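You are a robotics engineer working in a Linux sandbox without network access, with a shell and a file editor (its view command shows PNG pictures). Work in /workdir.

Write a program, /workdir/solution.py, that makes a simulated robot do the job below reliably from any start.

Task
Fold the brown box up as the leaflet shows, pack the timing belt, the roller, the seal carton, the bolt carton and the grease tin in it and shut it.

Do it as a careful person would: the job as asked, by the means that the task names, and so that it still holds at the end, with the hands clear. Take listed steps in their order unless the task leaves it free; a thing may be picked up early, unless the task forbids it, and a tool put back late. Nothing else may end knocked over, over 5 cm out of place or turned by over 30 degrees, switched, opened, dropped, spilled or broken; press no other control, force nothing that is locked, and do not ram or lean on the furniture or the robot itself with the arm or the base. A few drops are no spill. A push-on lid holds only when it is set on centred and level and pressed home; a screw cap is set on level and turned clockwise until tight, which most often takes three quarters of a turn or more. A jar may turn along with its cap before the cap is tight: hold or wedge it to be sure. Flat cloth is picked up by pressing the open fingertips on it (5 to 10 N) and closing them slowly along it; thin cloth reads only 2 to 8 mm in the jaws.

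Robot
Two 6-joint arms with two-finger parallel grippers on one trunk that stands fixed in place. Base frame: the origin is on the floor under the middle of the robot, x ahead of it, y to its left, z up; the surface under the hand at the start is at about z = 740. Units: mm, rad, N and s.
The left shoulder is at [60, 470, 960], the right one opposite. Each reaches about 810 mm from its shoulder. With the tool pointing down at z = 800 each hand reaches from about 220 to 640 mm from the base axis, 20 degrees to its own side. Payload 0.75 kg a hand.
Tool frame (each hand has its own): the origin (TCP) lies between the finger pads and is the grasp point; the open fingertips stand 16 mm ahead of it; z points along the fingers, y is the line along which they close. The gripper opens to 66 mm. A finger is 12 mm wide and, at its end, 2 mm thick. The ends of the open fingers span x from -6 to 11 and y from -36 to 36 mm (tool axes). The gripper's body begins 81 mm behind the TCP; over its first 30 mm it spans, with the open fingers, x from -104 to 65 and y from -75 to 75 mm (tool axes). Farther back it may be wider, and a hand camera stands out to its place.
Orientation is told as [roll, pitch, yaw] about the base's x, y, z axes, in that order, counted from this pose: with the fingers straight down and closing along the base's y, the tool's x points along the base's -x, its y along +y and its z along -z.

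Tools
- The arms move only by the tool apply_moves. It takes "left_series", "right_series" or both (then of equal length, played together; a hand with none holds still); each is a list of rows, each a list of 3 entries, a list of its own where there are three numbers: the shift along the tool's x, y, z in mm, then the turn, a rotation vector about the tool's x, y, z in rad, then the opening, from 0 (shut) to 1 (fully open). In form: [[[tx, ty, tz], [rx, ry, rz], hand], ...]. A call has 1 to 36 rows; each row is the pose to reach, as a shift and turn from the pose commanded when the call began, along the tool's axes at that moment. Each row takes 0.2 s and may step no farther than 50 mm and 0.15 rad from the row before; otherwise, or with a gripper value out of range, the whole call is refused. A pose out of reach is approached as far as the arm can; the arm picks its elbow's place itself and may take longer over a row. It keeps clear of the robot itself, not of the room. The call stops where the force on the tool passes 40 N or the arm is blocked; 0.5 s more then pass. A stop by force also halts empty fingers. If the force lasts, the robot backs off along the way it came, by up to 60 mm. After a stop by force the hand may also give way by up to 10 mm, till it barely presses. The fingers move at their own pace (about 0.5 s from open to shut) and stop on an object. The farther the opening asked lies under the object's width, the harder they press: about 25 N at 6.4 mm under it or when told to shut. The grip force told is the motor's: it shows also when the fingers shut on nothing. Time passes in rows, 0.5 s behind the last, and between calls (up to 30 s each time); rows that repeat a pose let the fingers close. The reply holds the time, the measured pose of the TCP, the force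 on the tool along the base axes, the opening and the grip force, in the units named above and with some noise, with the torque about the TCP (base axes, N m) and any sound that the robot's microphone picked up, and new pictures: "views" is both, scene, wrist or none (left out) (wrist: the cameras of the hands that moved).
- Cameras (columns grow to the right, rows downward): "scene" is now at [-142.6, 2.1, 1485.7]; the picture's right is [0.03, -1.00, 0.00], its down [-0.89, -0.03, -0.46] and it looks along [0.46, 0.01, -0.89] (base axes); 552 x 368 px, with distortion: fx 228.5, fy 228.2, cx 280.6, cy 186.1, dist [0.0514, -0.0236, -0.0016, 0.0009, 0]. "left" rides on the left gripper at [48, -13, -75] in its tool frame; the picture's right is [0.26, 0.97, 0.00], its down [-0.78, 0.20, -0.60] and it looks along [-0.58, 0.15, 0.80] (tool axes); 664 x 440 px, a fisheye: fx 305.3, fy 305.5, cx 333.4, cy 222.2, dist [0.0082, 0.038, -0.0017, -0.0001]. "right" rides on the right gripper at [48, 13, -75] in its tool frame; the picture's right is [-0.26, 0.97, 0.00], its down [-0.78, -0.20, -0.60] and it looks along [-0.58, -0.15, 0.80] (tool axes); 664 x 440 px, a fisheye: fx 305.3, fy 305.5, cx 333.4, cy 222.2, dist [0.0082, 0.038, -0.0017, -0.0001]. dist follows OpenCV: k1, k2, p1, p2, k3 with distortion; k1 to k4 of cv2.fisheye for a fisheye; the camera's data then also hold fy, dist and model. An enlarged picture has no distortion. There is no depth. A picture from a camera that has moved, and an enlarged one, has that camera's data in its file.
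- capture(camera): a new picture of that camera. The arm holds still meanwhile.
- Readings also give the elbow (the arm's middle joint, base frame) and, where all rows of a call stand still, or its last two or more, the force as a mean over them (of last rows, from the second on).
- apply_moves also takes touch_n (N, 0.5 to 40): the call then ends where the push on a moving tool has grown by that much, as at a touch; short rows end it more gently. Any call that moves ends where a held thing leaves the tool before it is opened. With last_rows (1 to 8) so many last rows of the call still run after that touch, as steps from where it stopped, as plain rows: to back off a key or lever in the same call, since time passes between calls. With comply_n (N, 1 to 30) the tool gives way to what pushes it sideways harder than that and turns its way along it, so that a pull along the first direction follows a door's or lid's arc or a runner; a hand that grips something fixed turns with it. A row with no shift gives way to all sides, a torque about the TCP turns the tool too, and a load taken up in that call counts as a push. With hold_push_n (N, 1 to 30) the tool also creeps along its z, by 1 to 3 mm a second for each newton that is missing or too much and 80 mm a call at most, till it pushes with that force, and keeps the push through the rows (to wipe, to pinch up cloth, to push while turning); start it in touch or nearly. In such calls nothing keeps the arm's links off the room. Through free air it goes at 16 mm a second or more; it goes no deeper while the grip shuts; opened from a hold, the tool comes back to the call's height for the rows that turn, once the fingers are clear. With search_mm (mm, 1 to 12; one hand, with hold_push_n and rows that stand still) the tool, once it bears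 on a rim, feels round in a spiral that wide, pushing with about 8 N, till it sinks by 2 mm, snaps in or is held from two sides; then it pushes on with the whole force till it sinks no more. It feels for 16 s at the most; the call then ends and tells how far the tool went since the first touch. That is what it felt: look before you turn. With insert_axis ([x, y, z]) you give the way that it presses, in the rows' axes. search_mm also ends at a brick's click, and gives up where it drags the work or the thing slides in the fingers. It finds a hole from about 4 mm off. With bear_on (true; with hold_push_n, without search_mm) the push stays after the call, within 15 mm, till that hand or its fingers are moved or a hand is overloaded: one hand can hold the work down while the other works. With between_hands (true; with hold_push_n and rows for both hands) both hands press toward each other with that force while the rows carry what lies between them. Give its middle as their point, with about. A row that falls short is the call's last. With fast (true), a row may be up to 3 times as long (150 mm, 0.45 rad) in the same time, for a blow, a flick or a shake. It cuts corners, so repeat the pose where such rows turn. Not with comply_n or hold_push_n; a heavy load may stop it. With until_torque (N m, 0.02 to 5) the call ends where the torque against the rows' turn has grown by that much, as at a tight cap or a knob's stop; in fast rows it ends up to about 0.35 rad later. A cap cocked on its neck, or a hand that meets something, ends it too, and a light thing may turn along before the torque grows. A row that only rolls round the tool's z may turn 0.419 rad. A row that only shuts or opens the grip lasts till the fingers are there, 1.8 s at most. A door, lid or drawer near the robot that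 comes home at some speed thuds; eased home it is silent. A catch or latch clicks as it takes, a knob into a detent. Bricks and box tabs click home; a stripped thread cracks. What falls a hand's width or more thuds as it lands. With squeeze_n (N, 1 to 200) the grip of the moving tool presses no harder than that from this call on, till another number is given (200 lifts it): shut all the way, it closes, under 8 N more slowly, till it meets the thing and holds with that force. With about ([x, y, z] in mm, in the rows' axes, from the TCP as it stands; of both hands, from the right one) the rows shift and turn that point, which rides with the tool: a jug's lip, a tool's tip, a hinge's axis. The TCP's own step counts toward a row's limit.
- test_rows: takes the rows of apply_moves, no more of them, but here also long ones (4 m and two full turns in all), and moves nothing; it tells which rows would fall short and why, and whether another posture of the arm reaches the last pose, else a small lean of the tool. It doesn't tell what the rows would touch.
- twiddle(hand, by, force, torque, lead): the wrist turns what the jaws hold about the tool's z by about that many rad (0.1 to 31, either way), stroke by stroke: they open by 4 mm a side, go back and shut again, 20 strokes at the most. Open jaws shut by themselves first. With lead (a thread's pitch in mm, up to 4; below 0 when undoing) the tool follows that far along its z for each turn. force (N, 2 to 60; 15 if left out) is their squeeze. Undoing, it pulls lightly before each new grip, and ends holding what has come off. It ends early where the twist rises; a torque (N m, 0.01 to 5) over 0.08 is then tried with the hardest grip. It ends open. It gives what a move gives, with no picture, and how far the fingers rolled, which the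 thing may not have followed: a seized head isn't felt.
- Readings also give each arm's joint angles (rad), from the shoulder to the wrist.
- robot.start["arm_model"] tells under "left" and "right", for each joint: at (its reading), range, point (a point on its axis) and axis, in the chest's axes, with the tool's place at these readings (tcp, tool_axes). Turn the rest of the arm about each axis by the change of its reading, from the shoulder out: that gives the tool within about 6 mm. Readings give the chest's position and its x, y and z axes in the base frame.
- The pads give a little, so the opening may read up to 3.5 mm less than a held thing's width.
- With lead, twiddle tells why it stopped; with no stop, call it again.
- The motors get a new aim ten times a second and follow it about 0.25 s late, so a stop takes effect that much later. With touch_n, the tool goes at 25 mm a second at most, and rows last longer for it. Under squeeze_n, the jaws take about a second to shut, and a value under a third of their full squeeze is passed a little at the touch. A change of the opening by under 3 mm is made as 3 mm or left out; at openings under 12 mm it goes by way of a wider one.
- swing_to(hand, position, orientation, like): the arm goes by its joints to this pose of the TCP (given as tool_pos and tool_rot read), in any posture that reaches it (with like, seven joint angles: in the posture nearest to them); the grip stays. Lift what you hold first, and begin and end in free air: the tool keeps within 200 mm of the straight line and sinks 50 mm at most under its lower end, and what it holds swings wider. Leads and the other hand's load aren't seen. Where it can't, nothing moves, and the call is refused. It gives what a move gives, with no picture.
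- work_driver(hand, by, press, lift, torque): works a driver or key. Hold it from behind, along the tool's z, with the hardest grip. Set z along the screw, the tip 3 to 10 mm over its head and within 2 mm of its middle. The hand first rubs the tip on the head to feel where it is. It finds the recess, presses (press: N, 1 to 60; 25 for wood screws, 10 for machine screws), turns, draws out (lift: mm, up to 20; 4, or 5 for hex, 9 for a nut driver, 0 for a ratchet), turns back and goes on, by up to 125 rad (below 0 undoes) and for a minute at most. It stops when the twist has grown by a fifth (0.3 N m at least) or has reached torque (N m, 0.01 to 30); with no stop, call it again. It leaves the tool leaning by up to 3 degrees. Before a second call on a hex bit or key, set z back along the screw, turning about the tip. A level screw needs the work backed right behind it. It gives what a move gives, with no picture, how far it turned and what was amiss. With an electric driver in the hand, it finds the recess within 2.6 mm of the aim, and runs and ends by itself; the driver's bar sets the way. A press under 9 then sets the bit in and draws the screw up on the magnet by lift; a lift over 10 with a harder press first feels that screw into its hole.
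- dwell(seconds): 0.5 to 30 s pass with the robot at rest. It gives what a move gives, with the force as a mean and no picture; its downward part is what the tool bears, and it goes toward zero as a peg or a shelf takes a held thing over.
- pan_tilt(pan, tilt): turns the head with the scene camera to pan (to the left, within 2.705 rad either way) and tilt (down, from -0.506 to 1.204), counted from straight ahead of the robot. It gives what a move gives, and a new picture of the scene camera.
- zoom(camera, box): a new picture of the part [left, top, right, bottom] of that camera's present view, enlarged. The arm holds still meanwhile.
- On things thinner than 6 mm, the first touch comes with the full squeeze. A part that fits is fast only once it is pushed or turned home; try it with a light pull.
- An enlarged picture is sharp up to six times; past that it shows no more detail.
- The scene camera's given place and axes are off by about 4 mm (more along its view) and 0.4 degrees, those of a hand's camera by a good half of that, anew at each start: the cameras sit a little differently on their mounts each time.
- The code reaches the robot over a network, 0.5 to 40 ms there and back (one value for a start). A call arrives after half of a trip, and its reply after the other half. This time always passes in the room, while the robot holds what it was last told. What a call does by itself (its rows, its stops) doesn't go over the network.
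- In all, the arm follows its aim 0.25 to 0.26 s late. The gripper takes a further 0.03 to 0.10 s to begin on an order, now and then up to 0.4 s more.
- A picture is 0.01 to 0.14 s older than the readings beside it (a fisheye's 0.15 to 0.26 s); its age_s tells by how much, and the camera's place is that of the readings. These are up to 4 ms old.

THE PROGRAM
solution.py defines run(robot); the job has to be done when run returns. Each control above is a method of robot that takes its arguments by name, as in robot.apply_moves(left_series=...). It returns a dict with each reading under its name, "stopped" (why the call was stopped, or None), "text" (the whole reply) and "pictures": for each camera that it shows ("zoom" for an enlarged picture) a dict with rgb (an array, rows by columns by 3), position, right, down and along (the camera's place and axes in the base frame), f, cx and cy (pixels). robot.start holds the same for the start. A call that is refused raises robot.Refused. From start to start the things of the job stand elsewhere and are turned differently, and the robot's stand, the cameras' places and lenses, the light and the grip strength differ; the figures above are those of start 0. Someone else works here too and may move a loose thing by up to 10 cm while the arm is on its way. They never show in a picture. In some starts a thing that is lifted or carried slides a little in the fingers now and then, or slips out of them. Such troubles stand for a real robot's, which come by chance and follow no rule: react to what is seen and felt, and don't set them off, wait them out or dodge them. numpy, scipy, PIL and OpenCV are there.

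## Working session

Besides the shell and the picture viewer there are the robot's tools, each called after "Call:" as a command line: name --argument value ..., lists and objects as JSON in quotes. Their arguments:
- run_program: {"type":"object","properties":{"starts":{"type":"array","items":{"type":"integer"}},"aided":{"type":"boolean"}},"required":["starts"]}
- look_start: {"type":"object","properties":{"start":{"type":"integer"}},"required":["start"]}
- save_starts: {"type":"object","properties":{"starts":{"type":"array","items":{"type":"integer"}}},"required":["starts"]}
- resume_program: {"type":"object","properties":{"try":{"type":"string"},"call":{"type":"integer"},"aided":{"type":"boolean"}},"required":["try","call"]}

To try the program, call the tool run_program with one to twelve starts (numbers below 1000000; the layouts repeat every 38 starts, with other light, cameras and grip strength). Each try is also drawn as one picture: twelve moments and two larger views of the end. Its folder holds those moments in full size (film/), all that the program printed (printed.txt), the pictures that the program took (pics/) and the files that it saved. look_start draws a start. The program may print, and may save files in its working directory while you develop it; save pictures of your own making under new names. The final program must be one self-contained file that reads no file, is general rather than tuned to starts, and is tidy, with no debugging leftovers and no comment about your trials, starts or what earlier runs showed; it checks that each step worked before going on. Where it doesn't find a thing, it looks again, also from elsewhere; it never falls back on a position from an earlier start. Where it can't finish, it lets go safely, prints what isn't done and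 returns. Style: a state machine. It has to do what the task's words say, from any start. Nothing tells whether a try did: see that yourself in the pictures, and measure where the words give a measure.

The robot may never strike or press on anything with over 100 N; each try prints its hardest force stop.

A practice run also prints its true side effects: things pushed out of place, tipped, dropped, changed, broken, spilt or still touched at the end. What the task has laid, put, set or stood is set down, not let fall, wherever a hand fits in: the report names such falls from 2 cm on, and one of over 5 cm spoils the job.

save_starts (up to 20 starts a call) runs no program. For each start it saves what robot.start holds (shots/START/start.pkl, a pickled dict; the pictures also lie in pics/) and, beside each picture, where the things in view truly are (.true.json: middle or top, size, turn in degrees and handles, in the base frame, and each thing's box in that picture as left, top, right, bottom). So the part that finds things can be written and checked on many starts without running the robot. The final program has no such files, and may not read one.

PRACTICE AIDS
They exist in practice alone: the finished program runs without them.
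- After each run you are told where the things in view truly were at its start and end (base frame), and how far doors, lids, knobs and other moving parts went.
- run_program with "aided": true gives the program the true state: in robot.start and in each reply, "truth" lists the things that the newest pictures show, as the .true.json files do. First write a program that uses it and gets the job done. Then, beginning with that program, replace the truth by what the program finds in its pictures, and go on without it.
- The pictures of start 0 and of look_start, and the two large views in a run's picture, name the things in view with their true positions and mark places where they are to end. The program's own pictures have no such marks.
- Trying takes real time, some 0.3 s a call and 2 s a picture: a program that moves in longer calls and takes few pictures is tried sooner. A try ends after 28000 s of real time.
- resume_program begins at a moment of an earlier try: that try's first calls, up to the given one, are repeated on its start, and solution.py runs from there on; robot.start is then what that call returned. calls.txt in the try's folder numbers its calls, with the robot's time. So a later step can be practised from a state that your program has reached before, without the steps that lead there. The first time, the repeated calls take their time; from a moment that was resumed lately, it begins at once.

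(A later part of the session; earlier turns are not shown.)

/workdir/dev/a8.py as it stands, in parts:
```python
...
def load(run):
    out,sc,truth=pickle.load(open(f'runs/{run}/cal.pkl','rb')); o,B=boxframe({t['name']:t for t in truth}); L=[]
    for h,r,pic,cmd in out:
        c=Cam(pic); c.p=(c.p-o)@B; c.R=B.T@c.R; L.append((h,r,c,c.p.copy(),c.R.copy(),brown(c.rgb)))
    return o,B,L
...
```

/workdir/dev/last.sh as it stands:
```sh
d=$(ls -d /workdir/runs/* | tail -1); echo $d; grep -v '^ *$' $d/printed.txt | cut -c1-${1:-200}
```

Call:
run_program --starts '[5,10,13,19,23,25]' --aided true

```text
start 5: the program ran to its end; ended at 5 s after 5 calls; force stops 0; side effects: none; picture: runs/070_start5/film.png
truly, at the start (base frame, mm): brown box middle [308.0, -122.0, 741.0], turned 1.0 degrees; timing belt middle [408.0, -385.0, 753.0], turned -127.0 degrees; brown box inside top [308.0, -120.0, 743.0], turned 1.0 degrees; roller middle [512.0, -302.0, 753.0], turned -93.0 degrees; seal carton middle [299.0, 355.0, 751.0], turned -32.0 degrees; bolt carton middle [604.0, 267.0, 752.0], turned -135.0 degrees; grease tin middle [457.0, 260.0, 752.0], turned -174.0 degrees; brown box front wall middle [309.0, -238.0, 741.0], turned to -0.0 degrees (shut 90.0, open 0.0); brown box lid middle [304.0, 104.0, 741.0], turned to 0.0 degrees (shut 90.0, open 0.0); brown box right front ear middle [435.0, -238.0, 741.0], turned to -0.0 degrees (shut 90.0, open 0.0); brown box lid flap middle [303.0, 210.0, 741.0], turned to 0.0 degrees (shut 90.0, open 0.0); brown box wall top middle [310.0, -265.0, 741.0], turned to -0.0 degrees (shut 90.0, open 0.0); brown box right side middle [433.0, -120.0, 741.0], turned to 0.0 degrees (shut 90.0, open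 0.0); brown box inner wall middle [310.0, -292.0, 741.0], turned to 0.0 degrees (shut 90.0, open 0.0); brown box right lid wing middle [420.0, 109.0, 741.0], turned to 0.0 degrees (shut 90.0, open 0.0); brown box left lid wing middle [188.0, 106.0, 741.0], turned to 0.0 degrees (shut 90.0, open 0.0)
truly, at the end (base frame, mm): brown box middle [308.0, -122.0, 741.0], turned 1.0 degrees; timing belt middle [408.0, -385.0, 753.0], turned -127.0 degrees; brown box inside top [308.0, -120.0, 743.0], turned 1.0 degrees; roller middle [512.0, -302.0, 753.0], turned -93.0 degrees; seal carton middle [299.0, 355.0, 751.0], turned -32.0 degrees; bolt carton middle [604.0, 267.0, 752.0], turned -135.0 degrees; grease tin middle [457.0, 260.0, 752.0], turned -174.0 degrees; vice jaw middle [133.0, -780.0, 950.0], slid to -0.0 (shut 0.0, open 80.0); scrap tray middle [375.0, 710.0, 753.0], turned -90.0 degrees; brown box inner wall middle [310.0, -292.0, 741.0], turned to 0.0 degrees (shut 90.0, open 0.0); brown box wall top middle [310.0, -265.0, 741.0], turned to -0.0 degrees (shut 90.0, open 0.0); brown box front wall middle [309.0, -238.0, 741.0], turned to -0.0 degrees (shut 90.0, open 0.0); brown box left front ear middle [184.0, -241.0, 741.0], turned to -0.0 degrees (shut 90.0, open 0.0)
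truly, parts that move: brown box front wall turns from 90 (shut) to 0 (open) degrees: -0 at the start, -0 to -0 on the way, -0 at the end; brown box lid turns from 90 (shut) to 0 (open) degrees: 0 at the start, 0 to 0 on the way, 0 at the end; brown box right front ear turns from 90 (shut) to 0 (open) degrees: -0 at the start, -0 to -0 on the way, -0 at the end; brown box lid flap turns from 90 (shut) to 0 (open) degrees: 0 at the start, 0 to 0 on the way, 0 at the end; brown box wall top turns from 90 (shut) to 0 (open) degrees: -0 at the start, -0 to -0 on the way, -0 at the end; brown box right side turns from 90 (shut) to 0 (open) degrees: 0 at the start, 0 to 0 on the way, 0 at the end; brown box inner wall turns from 90 (shut) to 0 (open) degrees: 0 at the start, 0 to 0 on the way, 0 at the end; brown box right lid wing turns from 90 (shut) to 0 (open) degrees: 0 at the start, 0 to 0 on the way, 0 at the end
[ 49.4 104.7 237.  252.9] (372, 552, 3) 672.7
[134.8 111.6 410.8 260.4] (372, 552, 3) 539.2
[306.7  96.4 480.1 235.2] (372, 552, 3) 716.4

start 10: the program ran to its end; ended at 4 s after 5 calls; force stops 0; side effects: none; picture: runs/070_start10/film.png
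truly, at the start (base frame, mm): brown box middle [361.0, -129.0, 741.0], turned -1.0 degrees; timing belt middle [648.0, -448.0, 753.0], turned -67.0 degrees; brown box inside top [361.0, -127.0, 743.0], turned -1.0 degrees; roller middle [395.0, -496.0, 753.0], turned -18.0 degrees; seal carton middle [543.0, 185.0, 751.0], turned -55.0 degrees; bolt carton middle [401.0, 295.0, 752.0], turned -42.0 degrees; grease tin middle [700.0, 180.0, 752.0], turned 137.0 degrees; scrap tray middle [425.0, 610.0, 753.0], turned -90.0 degrees; brown box front wall middle [358.0, -245.0, 741.0], turned to -0.0 degrees (shut 90.0, open 0.0); brown box wall top middle [357.0, -272.0, 741.0], turned to -0.0 degrees (shut 90.0, open 0.0); brown box inner wall middle [357.0, -299.0, 741.0], turned to 0.0 degrees (shut 90.0, open 0.0); brown box left front ear middle [232.0, -243.0, 741.0], turned to -0.0 degrees (shut 90.0, open 0.0); brown box right front ear middle [483.0, -249.0, 741.0], turned to -0.0 degrees (shut 90.0, open 0.0); brown box left side middle [235.0, -126.0, 741.0], turned to 0.0 degrees (shut 90.0, open 0.0); brown box right side middle [486.0, -132.0, 741.0], turned to 0.0 degrees (shut 90.0, open 0.0); brown box back wall middle [364.0, -13.0, 741.0], turned to -0.0 degrees (shut 90.0, open 0.0)
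truly, at the end (base frame, mm): brown box middle [361.0, -129.0, 741.0], turned -1.0 degrees; timing belt middle [648.0, -448.0, 753.0], turned -67.0 degrees; brown box inside top [361.0, -127.0, 743.0], turned -1.0 degrees; roller middle [395.0, -496.0, 753.0], turned -18.0 degrees; seal carton middle [543.0, 185.0, 751.0], turned -55.0 degrees; bolt carton middle [401.0, 295.0, 752.0], turned -42.0 degrees; grease tin middle [700.0, 180.0, 752.0], turned 137.0 degrees; scrap tray middle [425.0, 610.0, 753.0], turned -90.0 degrees; vice jaw middle [183.0, -880.0, 950.0], slid to -0.0 (shut 0.0, open 80.0); brown box inner wall middle [357.0, -299.0, 741.0], turned to 0.0 degrees (shut 90.0, open 0.0); brown box wall top middle [357.0, -272.0, 741.0], turned to -0.0 degrees (shut 90.0, open 0.0); brown box left front ear middle [232.0, -243.0, 741.0], turned to -0.0 degrees (shut 90.0, open 0.0); brown box front wall middle [358.0, -245.0, 741.0], turned to -0.0 degrees (shut 90.0, open 0.0)
truly, parts that move: brown box front wall turns from 90 (shut) to 0 (open) degrees: -0 at the start, -0 to -0 on the way, -0 at the end; brown box wall top turns from 90 (shut) to 0 (open) degrees: -0 at the start, -0 to -0 on the way, -0 at the end; brown box inner wall turns from 90 (shut) to 0 (open) degrees: 0 at the start, 0 to 0 on the way, 0 at the end; brown box left front ear turns from 90 (shut) to 0 (open) degrees: -0 at the start, -0 to -0 on the way, -0 at the end; brown box right front ear turns from 90 (shut) to 0 (open) degrees: -0 at the start, -0 to -0 on the way, -0 at the end; brown box left side turns from 90 (shut) to 0 (open) degrees: 0 at the start, 0 to 0 on the way, 0 at the end; brown box right side turns from 90 (shut) to 0 (open) degrees: 0 at the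 start, 0 to 0 on the way, 0 at the end; brown box back wall turns from 90 (shut) to 0 (open) degrees: -0 at the start, -0 to -0 on the way, -0 at the end
[ 11.  121.7 206.1 304.4] (372, 552, 3) 511.1
[107.6 111.3 365.8 292.4] (372, 552, 3) 515.5
[255.   92.2 418.1 227.4] (372, 552, 3) 690.5

start 13: the program ran to its end; ended at 6 s after 5 calls; force stops 0; side effects: none; picture: runs/070_start13/film.png
truly, at the start (base frame, mm): brown box middle [442.0, -35.0, 741.0], turned 11.0 degrees; timing belt middle [571.0, -476.0, 753.0], turned 46.0 degrees; brown box inside top [442.0, -34.0, 743.0], turned 11.0 degrees; roller middle [442.0, -368.0, 753.0], turned -108.0 degrees; seal carton middle [327.0, 390.0, 751.0], turned -64.0 degrees; bolt carton middle [462.0, 466.0, 752.0], turned 13.0 degrees; grease tin middle [612.0, 274.0, 752.0], turned -44.0 degrees; brown box left lid wing middle [284.0, 167.0, 741.0], turned to 0.0 degrees (shut 90.0, open 0.0); brown box lid middle [398.0, 187.0, 741.0], turned to 0.0 degrees (shut 90.0, open 0.0); brown box left back ear middle [296.0, 53.0, 741.0], turned to 0.0 degrees (shut 90.0, open 0.0); brown box back wall middle [419.0, 78.0, 741.0], turned to -0.0 degrees (shut 90.0, open 0.0); brown box left side middle [319.0, -60.0, 741.0], turned to 0.0 degrees (shut 90.0, open 0.0); brown box lid flap middle [377.0, 291.0, 741.0], turned to 0.0 degrees (shut 90.0, open 0.0); brown box left front ear middle [342.0, -175.0, 741.0], turned to -0.0 degrees (shut 90.0, open 0.0); brown box right lid wing middle [511.0, 212.0, 741.0], turned to 0.0 degrees (shut 90.0, open 0.0); brown box right back ear middle [543.0, 102.0, 741.0], turned to 0.0 degrees (shut 90.0, open 0.0)
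truly, at the end (base frame, mm): brown box middle [442.0, -35.0, 741.0], turned 11.0 degrees; timing belt middle [571.0, -476.0, 753.0], turned 46.0 degrees; brown box inside top [442.0, -34.0, 743.0], turned 11.0 degrees; roller middle [442.0, -368.0, 753.0], turned -108.0 degrees; seal carton middle [327.0, 390.0, 751.0], turned -64.0 degrees; bolt carton middle [462.0, 466.0, 752.0], turned 13.0 degrees; grease tin middle [612.0, 274.0, 752.0], turned -44.0 degrees; vice jaw middle [233.0, -780.0, 950.0], slid to -0.0 (shut 0.0, open 80.0); vice screw bar middle [158.0, -780.0, 926.0], turned to -0.0 degrees (shut 0.0, open 200.0); scrap tray middle [475.0, 710.0, 753.0], turned -90.0 degrees; brown box lid flap middle [377.0, 291.0, 741.0], turned to 0.0 degrees (shut 90.0, open 0.0)
truly, parts that move: brown box left lid wing turns from 90 (shut) to 0 (open) degrees: 0 at the start, 0 to 0 on the way, 0 at the end; brown box lid turns from 90 (shut) to 0 (open) degrees: 0 at the start, 0 to 0 on the way, 0 at the end; brown box left back ear turns from 90 (shut) to 0 (open) degrees: 0 at the start, 0 to 0 on the way, 0 at the end; brown box back wall turns from 90 (shut) to 0 (open) degrees: -0 at the start, -0 to -0 on the way, -0 at the end; brown box left side turns from 90 (shut) to 0 (open) degrees: 0 at the start, 0 to 0 on the way, 0 at the end; brown box lid flap turns from 90 (shut) to 0 (open) degrees: 0 at the start, 0 to 0 on the way, 0 at the end; brown box left front ear turns from 90 (shut) to 0 (open) degrees: -0 at the start, -0 to -0 on the way, -0 at the end; brown box right lid wing turns from 90 (shut) to 0 (open) degrees: 0 at the start, 0 to 0 on the way, 0 at the end
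[ 66.5  81.8 247.9 220.5] (372, 552, 3) 707.1
[146.8  92.8 415.5 231.2] (372, 552, 3) 544.9
[318.4  78.2 486.9 215.6] (372, 552, 3) 718.3

start 19: the program ran to its end; ended at 5 s after 5 calls; force stops 0; side effects: none; picture: runs/070_start19/film.png
truly, at the start (base frame, mm): brown box middle [328.0, -68.0, 741.0], turned 25.0 degrees; timing belt middle [494.0, -430.0, 753.0], turned -20.0 degrees; brown box inside top [327.0, -67.0, 743.0], turned 25.0 degrees; roller middle [358.0, -466.0, 753.0], turned -18.0 degrees; seal carton middle [400.0, 382.0, 751.0], turned 116.0 degrees; bolt carton middle [617.0, 185.0, 752.0], turned -31.0 degrees; grease tin middle [496.0, 230.0, 752.0], turned 154.0 degrees; brown box front wall middle [377.0, -173.0, 741.0], turned to -0.0 degrees (shut 90.0, open 0.0); brown box right back ear middle [393.0, 89.0, 741.0], turned to 0.0 degrees (shut 90.0, open 0.0); brown box wall top middle [388.0, -198.0, 741.0], turned to -0.0 degrees (shut 90.0, open 0.0); brown box inner wall middle [400.0, -222.0, 741.0], turned to -0.0 degrees (shut 90.0, open 0.0); brown box right lid wing middle [336.0, 189.0, 741.0], turned to 0.0 degrees (shut 90.0, open 0.0); brown box back wall middle [279.0, 37.0, 741.0], turned to -0.0 degrees (shut 90.0, open 0.0); brown box lid middle [232.0, 137.0, 741.0], turned to -0.0 degrees (shut 90.0, open 0.0); brown box right front ear middle [491.0, -122.0, 741.0], turned to -0.0 degrees (shut 90.0, open 0.0); brown box left front ear middle [264.0, -228.0, 741.0], turned to -0.0 degrees (shut 90.0, open 0.0)
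truly, at the end (base frame, mm): brown box middle [328.0, -68.0, 741.0], turned 25.0 degrees; timing belt middle [494.0, -430.0, 753.0], turned -20.0 degrees; brown box inside top [327.0, -67.0, 743.0], turned 25.0 degrees; roller middle [358.0, -466.0, 753.0], turned -18.0 degrees; seal carton middle [400.0, 382.0, 751.0], turned 116.0 degrees; bolt carton middle [617.0, 185.0, 752.0], turned -31.0 degrees; grease tin middle [496.0, 230.0, 752.0], turned 154.0 degrees; vice jaw middle [183.0, -830.0, 950.0], slid to -0.0 (shut 0.0, open 80.0); vice screw bar middle [108.0, -830.0, 926.0], turned to -0.0 degrees (shut 0.0, open 200.0); scrap tray middle [425.0, 660.0, 753.0], turned -90.0 degrees; brown box left front ear middle [264.0, -228.0, 741.0], turned to -0.0 degrees (shut 90.0, open 0.0); brown box lid flap middle [187.0, 233.0, 741.0], turned to 0.0 degrees (shut 90.0, open 0.0)
truly, parts that move: brown box front wall turns from 90 (shut) to 0 (open) degrees: -0 at the start, -0 to -0 on the way, -0 at the end; brown box right back ear turns from 90 (shut) to 0 (open) degrees: 0 at the start, 0 to 0 on the way, 0 at the end; brown box wall top turns from 90 (shut) to 0 (open) degrees: -0 at the start, -0 to -0 on the way, -0 at the end; brown box inner wall turns from 90 (shut) to 0 (open) degrees: -0 at the start, -0 to -0 on the way, -0 at the end; brown box right lid wing turns from 90 (shut) to 0 (open) degrees: 0 at the start, 0 to 0 on the way, 0 at the end; brown box back wall turns from 90 (shut) to 0 (open) degrees: -0 at the start, -0 to -0 on the way, -0 at the end; brown box lid turns from 90 (shut) to 0 (open) degrees: -0 at the start, -0 to -0 on the way, -0 at the end; brown box right front ear turns from 90 (shut) to 0 (open) degrees: -0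 at the start, -0 to -0 on the way, -0 at the end
[ 56.8  67.3 228.8 218.9] (372, 552, 3) 620.6
[139.2  69.8 392.1 222. ] (372, 552, 3) 550.2
[293.6  52.1 455.  190.7] (372, 552, 3) 680.9

start 23: the program ran to its end; ended at 6 s after 5 calls; force stops 0; side effects: none; picture: runs/070_start23/film.png
truly, at the start (base frame, mm): brown box middle [440.0, 3.0, 741.0], turned 4.0 degrees; timing belt middle [516.0, -339.0, 753.0], turned 76.0 degrees; brown box inside top [440.0, 4.0, 743.0], turned 4.0 degrees; roller middle [605.0, -318.0, 753.0], turned 121.0 degrees; seal carton middle [320.0, 528.0, 751.0], turned 10.0 degrees; bolt carton middle [766.0, 384.0, 752.0], turned 44.0 degrees; grease tin middle [666.0, 448.0, 752.0], turned 56.0 degrees; brown box lid flap middle [417.0, 334.0, 741.0], turned to 0.0 degrees (shut 90.0, open 0.0); brown box lid middle [425.0, 228.0, 741.0], turned to 0.0 degrees (shut 90.0, open 0.0); brown box left lid wing middle [309.0, 224.0, 741.0], turned to 0.0 degrees (shut 90.0, open 0.0); brown box right lid wing middle [540.0, 240.0, 741.0], turned to 0.0 degrees (shut 90.0, open 0.0); brown box left side middle [315.0, -6.0, 741.0], turned to 0.0 degrees (shut 90.0, open 0.0); brown box left front ear middle [323.0, -123.0, 741.0], turned to -0.0 degrees (shut 90.0, open 0.0); brown box back wall middle [432.0, 118.0, 741.0], turned to -0.0 degrees (shut 90.0, open 0.0); brown box left back ear middle [307.0, 109.0, 741.0], turned to 0.0 degrees (shut 90.0, open 0.0); brown box right back ear middle [557.0, 126.0, 741.0], turned to 0.0 degrees (shut 90.0, open 0.0)
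truly, at the end (base frame, mm): brown box middle [440.0, 3.0, 741.0], turned 4.0 degrees; timing belt middle [516.0, -339.0, 753.0], turned 76.0 degrees; brown box inside top [440.0, 4.0, 743.0], turned 4.0 degrees; roller middle [605.0, -318.0, 753.0], turned 121.0 degrees; seal carton middle [320.0, 528.0, 751.0], turned 10.0 degrees; bolt carton middle [766.0, 384.0, 752.0], turned 44.0 degrees; grease tin middle [666.0, 448.0, 752.0], turned 56.0 degrees; vice jaw middle [283.0, -680.0, 950.0], slid to -0.0 (shut 0.0, open 80.0); vice screw bar middle [208.0, -680.0, 926.0], turned to -0.0 degrees (shut 0.0, open 200.0); brown box lid flap middle [417.0, 334.0, 741.0], turned to 0.0 degrees (shut 90.0, open 0.0); brown box left lid wing middle [309.0, 224.0, 741.0], turned to 0.0 degrees (shut 90.0, open 0.0)
truly, parts that move: brown box lid flap turns from 90 (shut) to 0 (open) degrees: 0 at the start, 0 to 0 on the way, 0 at the end; brown box lid turns from 90 (shut) to 0 (open) degrees: 0 at the start, 0 to 0 on the way, 0 at the end; brown box left lid wing turns from 90 (shut) to 0 (open) degrees: 0 at the start, 0 to 0 on the way, 0 at the end; brown box right lid wing turns from 90 (shut) to 0 (open) degrees: 0 at the start, 0 to 0 on the way, 0 at the end; brown box left side turns from 90 (shut) to 0 (open) degrees: 0 at the start, 0 to 0 on the way, 0 at the end; brown box left front ear turns from 90 (shut) to 0 (open) degrees: -0 at the start, -0 to -0 on the way, -0 at the end; brown box back wall turns from 90 (shut) to 0 (open) degrees: -0 at the start, -0 to -0 on the way, -0 at the end; brown box left back ear turns from 90 (shut) to 0 (open) degrees: 0 at the start, 0 to 0 on the way, 0 at the end
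[103.9 155.6 266.3 272.5] (372, 552, 3) 708.1
[169.5 166.9 412.4 292.4] (372, 552, 3) 510.9
[322.2 159.9 478.1 283.3] (372, 552, 3) 670.2

start 25: the program ran to its end; ended at 6 s after 5 calls; force stops 0; side effects: none; picture: runs/070_start25/film.png
truly, at the start (base frame, mm): brown box middle [374.0, -213.0, 741.0], turned -7.0 degrees; timing belt middle [560.0, -484.0, 753.0], turned -148.0 degrees; brown box inside top [374.0, -211.0, 743.0], turned -7.0 degrees; roller middle [357.0, -438.0, 753.0], turned -145.0 degrees; seal carton middle [600.0, 130.0, 751.0], turned -18.0 degrees; bolt carton middle [432.0, 269.0, 752.0], turned 15.0 degrees; grease tin middle [294.0, 265.0, 752.0], turned -24.0 degrees; brown box lid middle [400.0, 12.0, 741.0], turned to 0.0 degrees (shut 90.0, open 0.0); brown box left lid wing middle [286.0, 29.0, 741.0], turned to 0.0 degrees (shut 90.0, open 0.0); brown box back wall middle [388.0, -98.0, 741.0], turned to -0.0 degrees (shut 90.0, open 0.0); brown box left back ear middle [263.0, -84.0, 741.0], turned to 0.0 degrees (shut 90.0, open 0.0); brown box lid flap middle [413.0, 117.0, 741.0], turned to 0.0 degrees (shut 90.0, open 0.0); brown box front wall middle [361.0, -328.0, 741.0], turned to -0.0 degrees (shut 90.0, open 0.0); brown box wall top middle [357.0, -355.0, 741.0], turned to -0.0 degrees (shut 90.0, open 0.0); brown box inner wall middle [354.0, -382.0, 741.0], turned to 0.0 degrees (shut 90.0, open 0.0); brown box right lid wing middle [516.0, 2.0, 741.0], turned to 0.0 degrees (shut 90.0, open 0.0)
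truly, at the end (base frame, mm): brown box middle [374.0, -213.0, 741.0], turned -7.0 degrees; timing belt middle [560.0, -484.0, 753.0], turned -148.0 degrees; brown box inside top [374.0, -211.0, 743.0], turned -7.0 degrees; roller middle [357.0, -438.0, 753.0], turned -145.0 degrees; seal carton middle [600.0, 130.0, 751.0], turned -18.0 degrees; bolt carton middle [432.0, 269.0, 752.0], turned 15.0 degrees; grease tin middle [294.0, 265.0, 752.0], turned -24.0 degrees; vice jaw middle [233.0, -880.0, 950.0], slid to -0.0 (shut 0.0, open 80.0); scrap tray middle [475.0, 610.0, 753.0], turned -90.0 degrees; brown box inner wall middle [354.0, -382.0, 741.0], turned to 0.0 degrees (shut 90.0, open 0.0); vice screw bar middle [158.0, -880.0, 926.0], turned to -0.0 degrees (shut 0.0, open 200.0); brown box wall top middle [357.0, -355.0, 741.0], turned to -0.0 degrees (shut 90.0, open 0.0); brown box left front ear middle [236.0, -315.0, 741.0], turned to -0.0 degrees (shut 90.0, open 0.0); brown box front wall middle [361.0, -328.0, 741.0], turned to -0.0 degrees (shut 90.0, open 0.0); brown box right front ear middle [485.0, -344.0, 741.0], turned to -0.0 degrees (shut 90.0, open 0.0)
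truly, parts that move: brown box lid turns from 90 (shut) to 0 (open) degrees: 0 at the start, 0 to 0 on the way, 0 at the end; brown box left lid wing turns from 90 (shut) to 0 (open) degrees: 0 at the start, 0 to 0 on the way, 0 at the end; brown box back wall turns from 90 (shut) to 0 (open) degrees: -0 at the start, -0 to -0 on the way, -0 at the end; brown box left back ear turns from 90 (shut) to 0 (open) degrees: 0 at the start, 0 to 0 on the way, 0 at the end; brown box lid flap turns from 90 (shut) to 0 (open) degrees: 0 at the start, 0 to 0 on the way, 0 at the end; brown box front wall turns from 90 (shut) to 0 (open) degrees: -0 at the start, -0 to -0 on the way, -0 at the end; brown box wall top turns from 90 (shut) to 0 (open) degrees: -0 at the start, -0 to -0 on the way, -0 at the end; brown box inner wall turns from 90 (shut) to 0 (open) degrees: 0 at the start, 0 to 0 on the way, 0 at the end
[ 27.9 114.6 204.5 293.7] (372, 552, 3) 468.7
[113.   97.9 343.3 275. ] (372, 552, 3) 470.5
[237.4  78.  387.  203.7] (372, 552, 3) 666.4
```

```bash
cd /workdir; ls -la --time-style=full-iso runs/070*/sv.pkl; sh dev/last.sh
python - <<'E'
import pickle,glob,cv2,numpy as np
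R=[]
for f in sorted(glob.glob('runs/070*/sv.pkl'))[:3]:
    o=pickle.load(open(f,'rb'))[0]; R.append(np.hstack([cv2.resize(p['rgb'],(int(p['rgb'].shape[1]*400/p['rgb'].shape[0]),400)) for p in o[1:]]))
w=max(r.shape[1] for r in R); cv2.imwrite('pics/m.png',np.vstack([np.pad(r,((0,0),(0,w-r.shape[1]),(0,0))) for r in R])[...,::-1])
E
```

```text
-rw-r--r-- 1 agent agent 2463756 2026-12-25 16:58:36.043871085 +0000 runs/070_start10/sv.pkl
-rw-r--r-- 1 agent agent 2463437 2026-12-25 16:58:35.702059245 +0000 runs/070_start13/sv.pkl
-rw-r--r-- 1 agent agent 2463865 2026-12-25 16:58:23.246384838 +0000 runs/070_start19/sv.pkl
-rw-r--r-- 1 agent agent 2463758 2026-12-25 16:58:23.402384844 +0000 runs/070_start23/sv.pkl
-rw-r--r-- 1 agent agent 2464255 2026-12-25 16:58:23.714666530 +0000 runs/070_start25/sv.pkl
-rw-r--r-- 1 agent agent 2463873 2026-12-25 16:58:23.014384830 +0000 runs/070_start5/sv.pkl
/workdir/runs/070_start5
[ 49.4 104.7 237.  252.9] (372, 552, 3) 672.7
[134.8 111.6 410.8 260.4] (372, 552, 3) 539.2
[306.7  96.4 480.1 235.2] (372, 552, 3) 716.4
```

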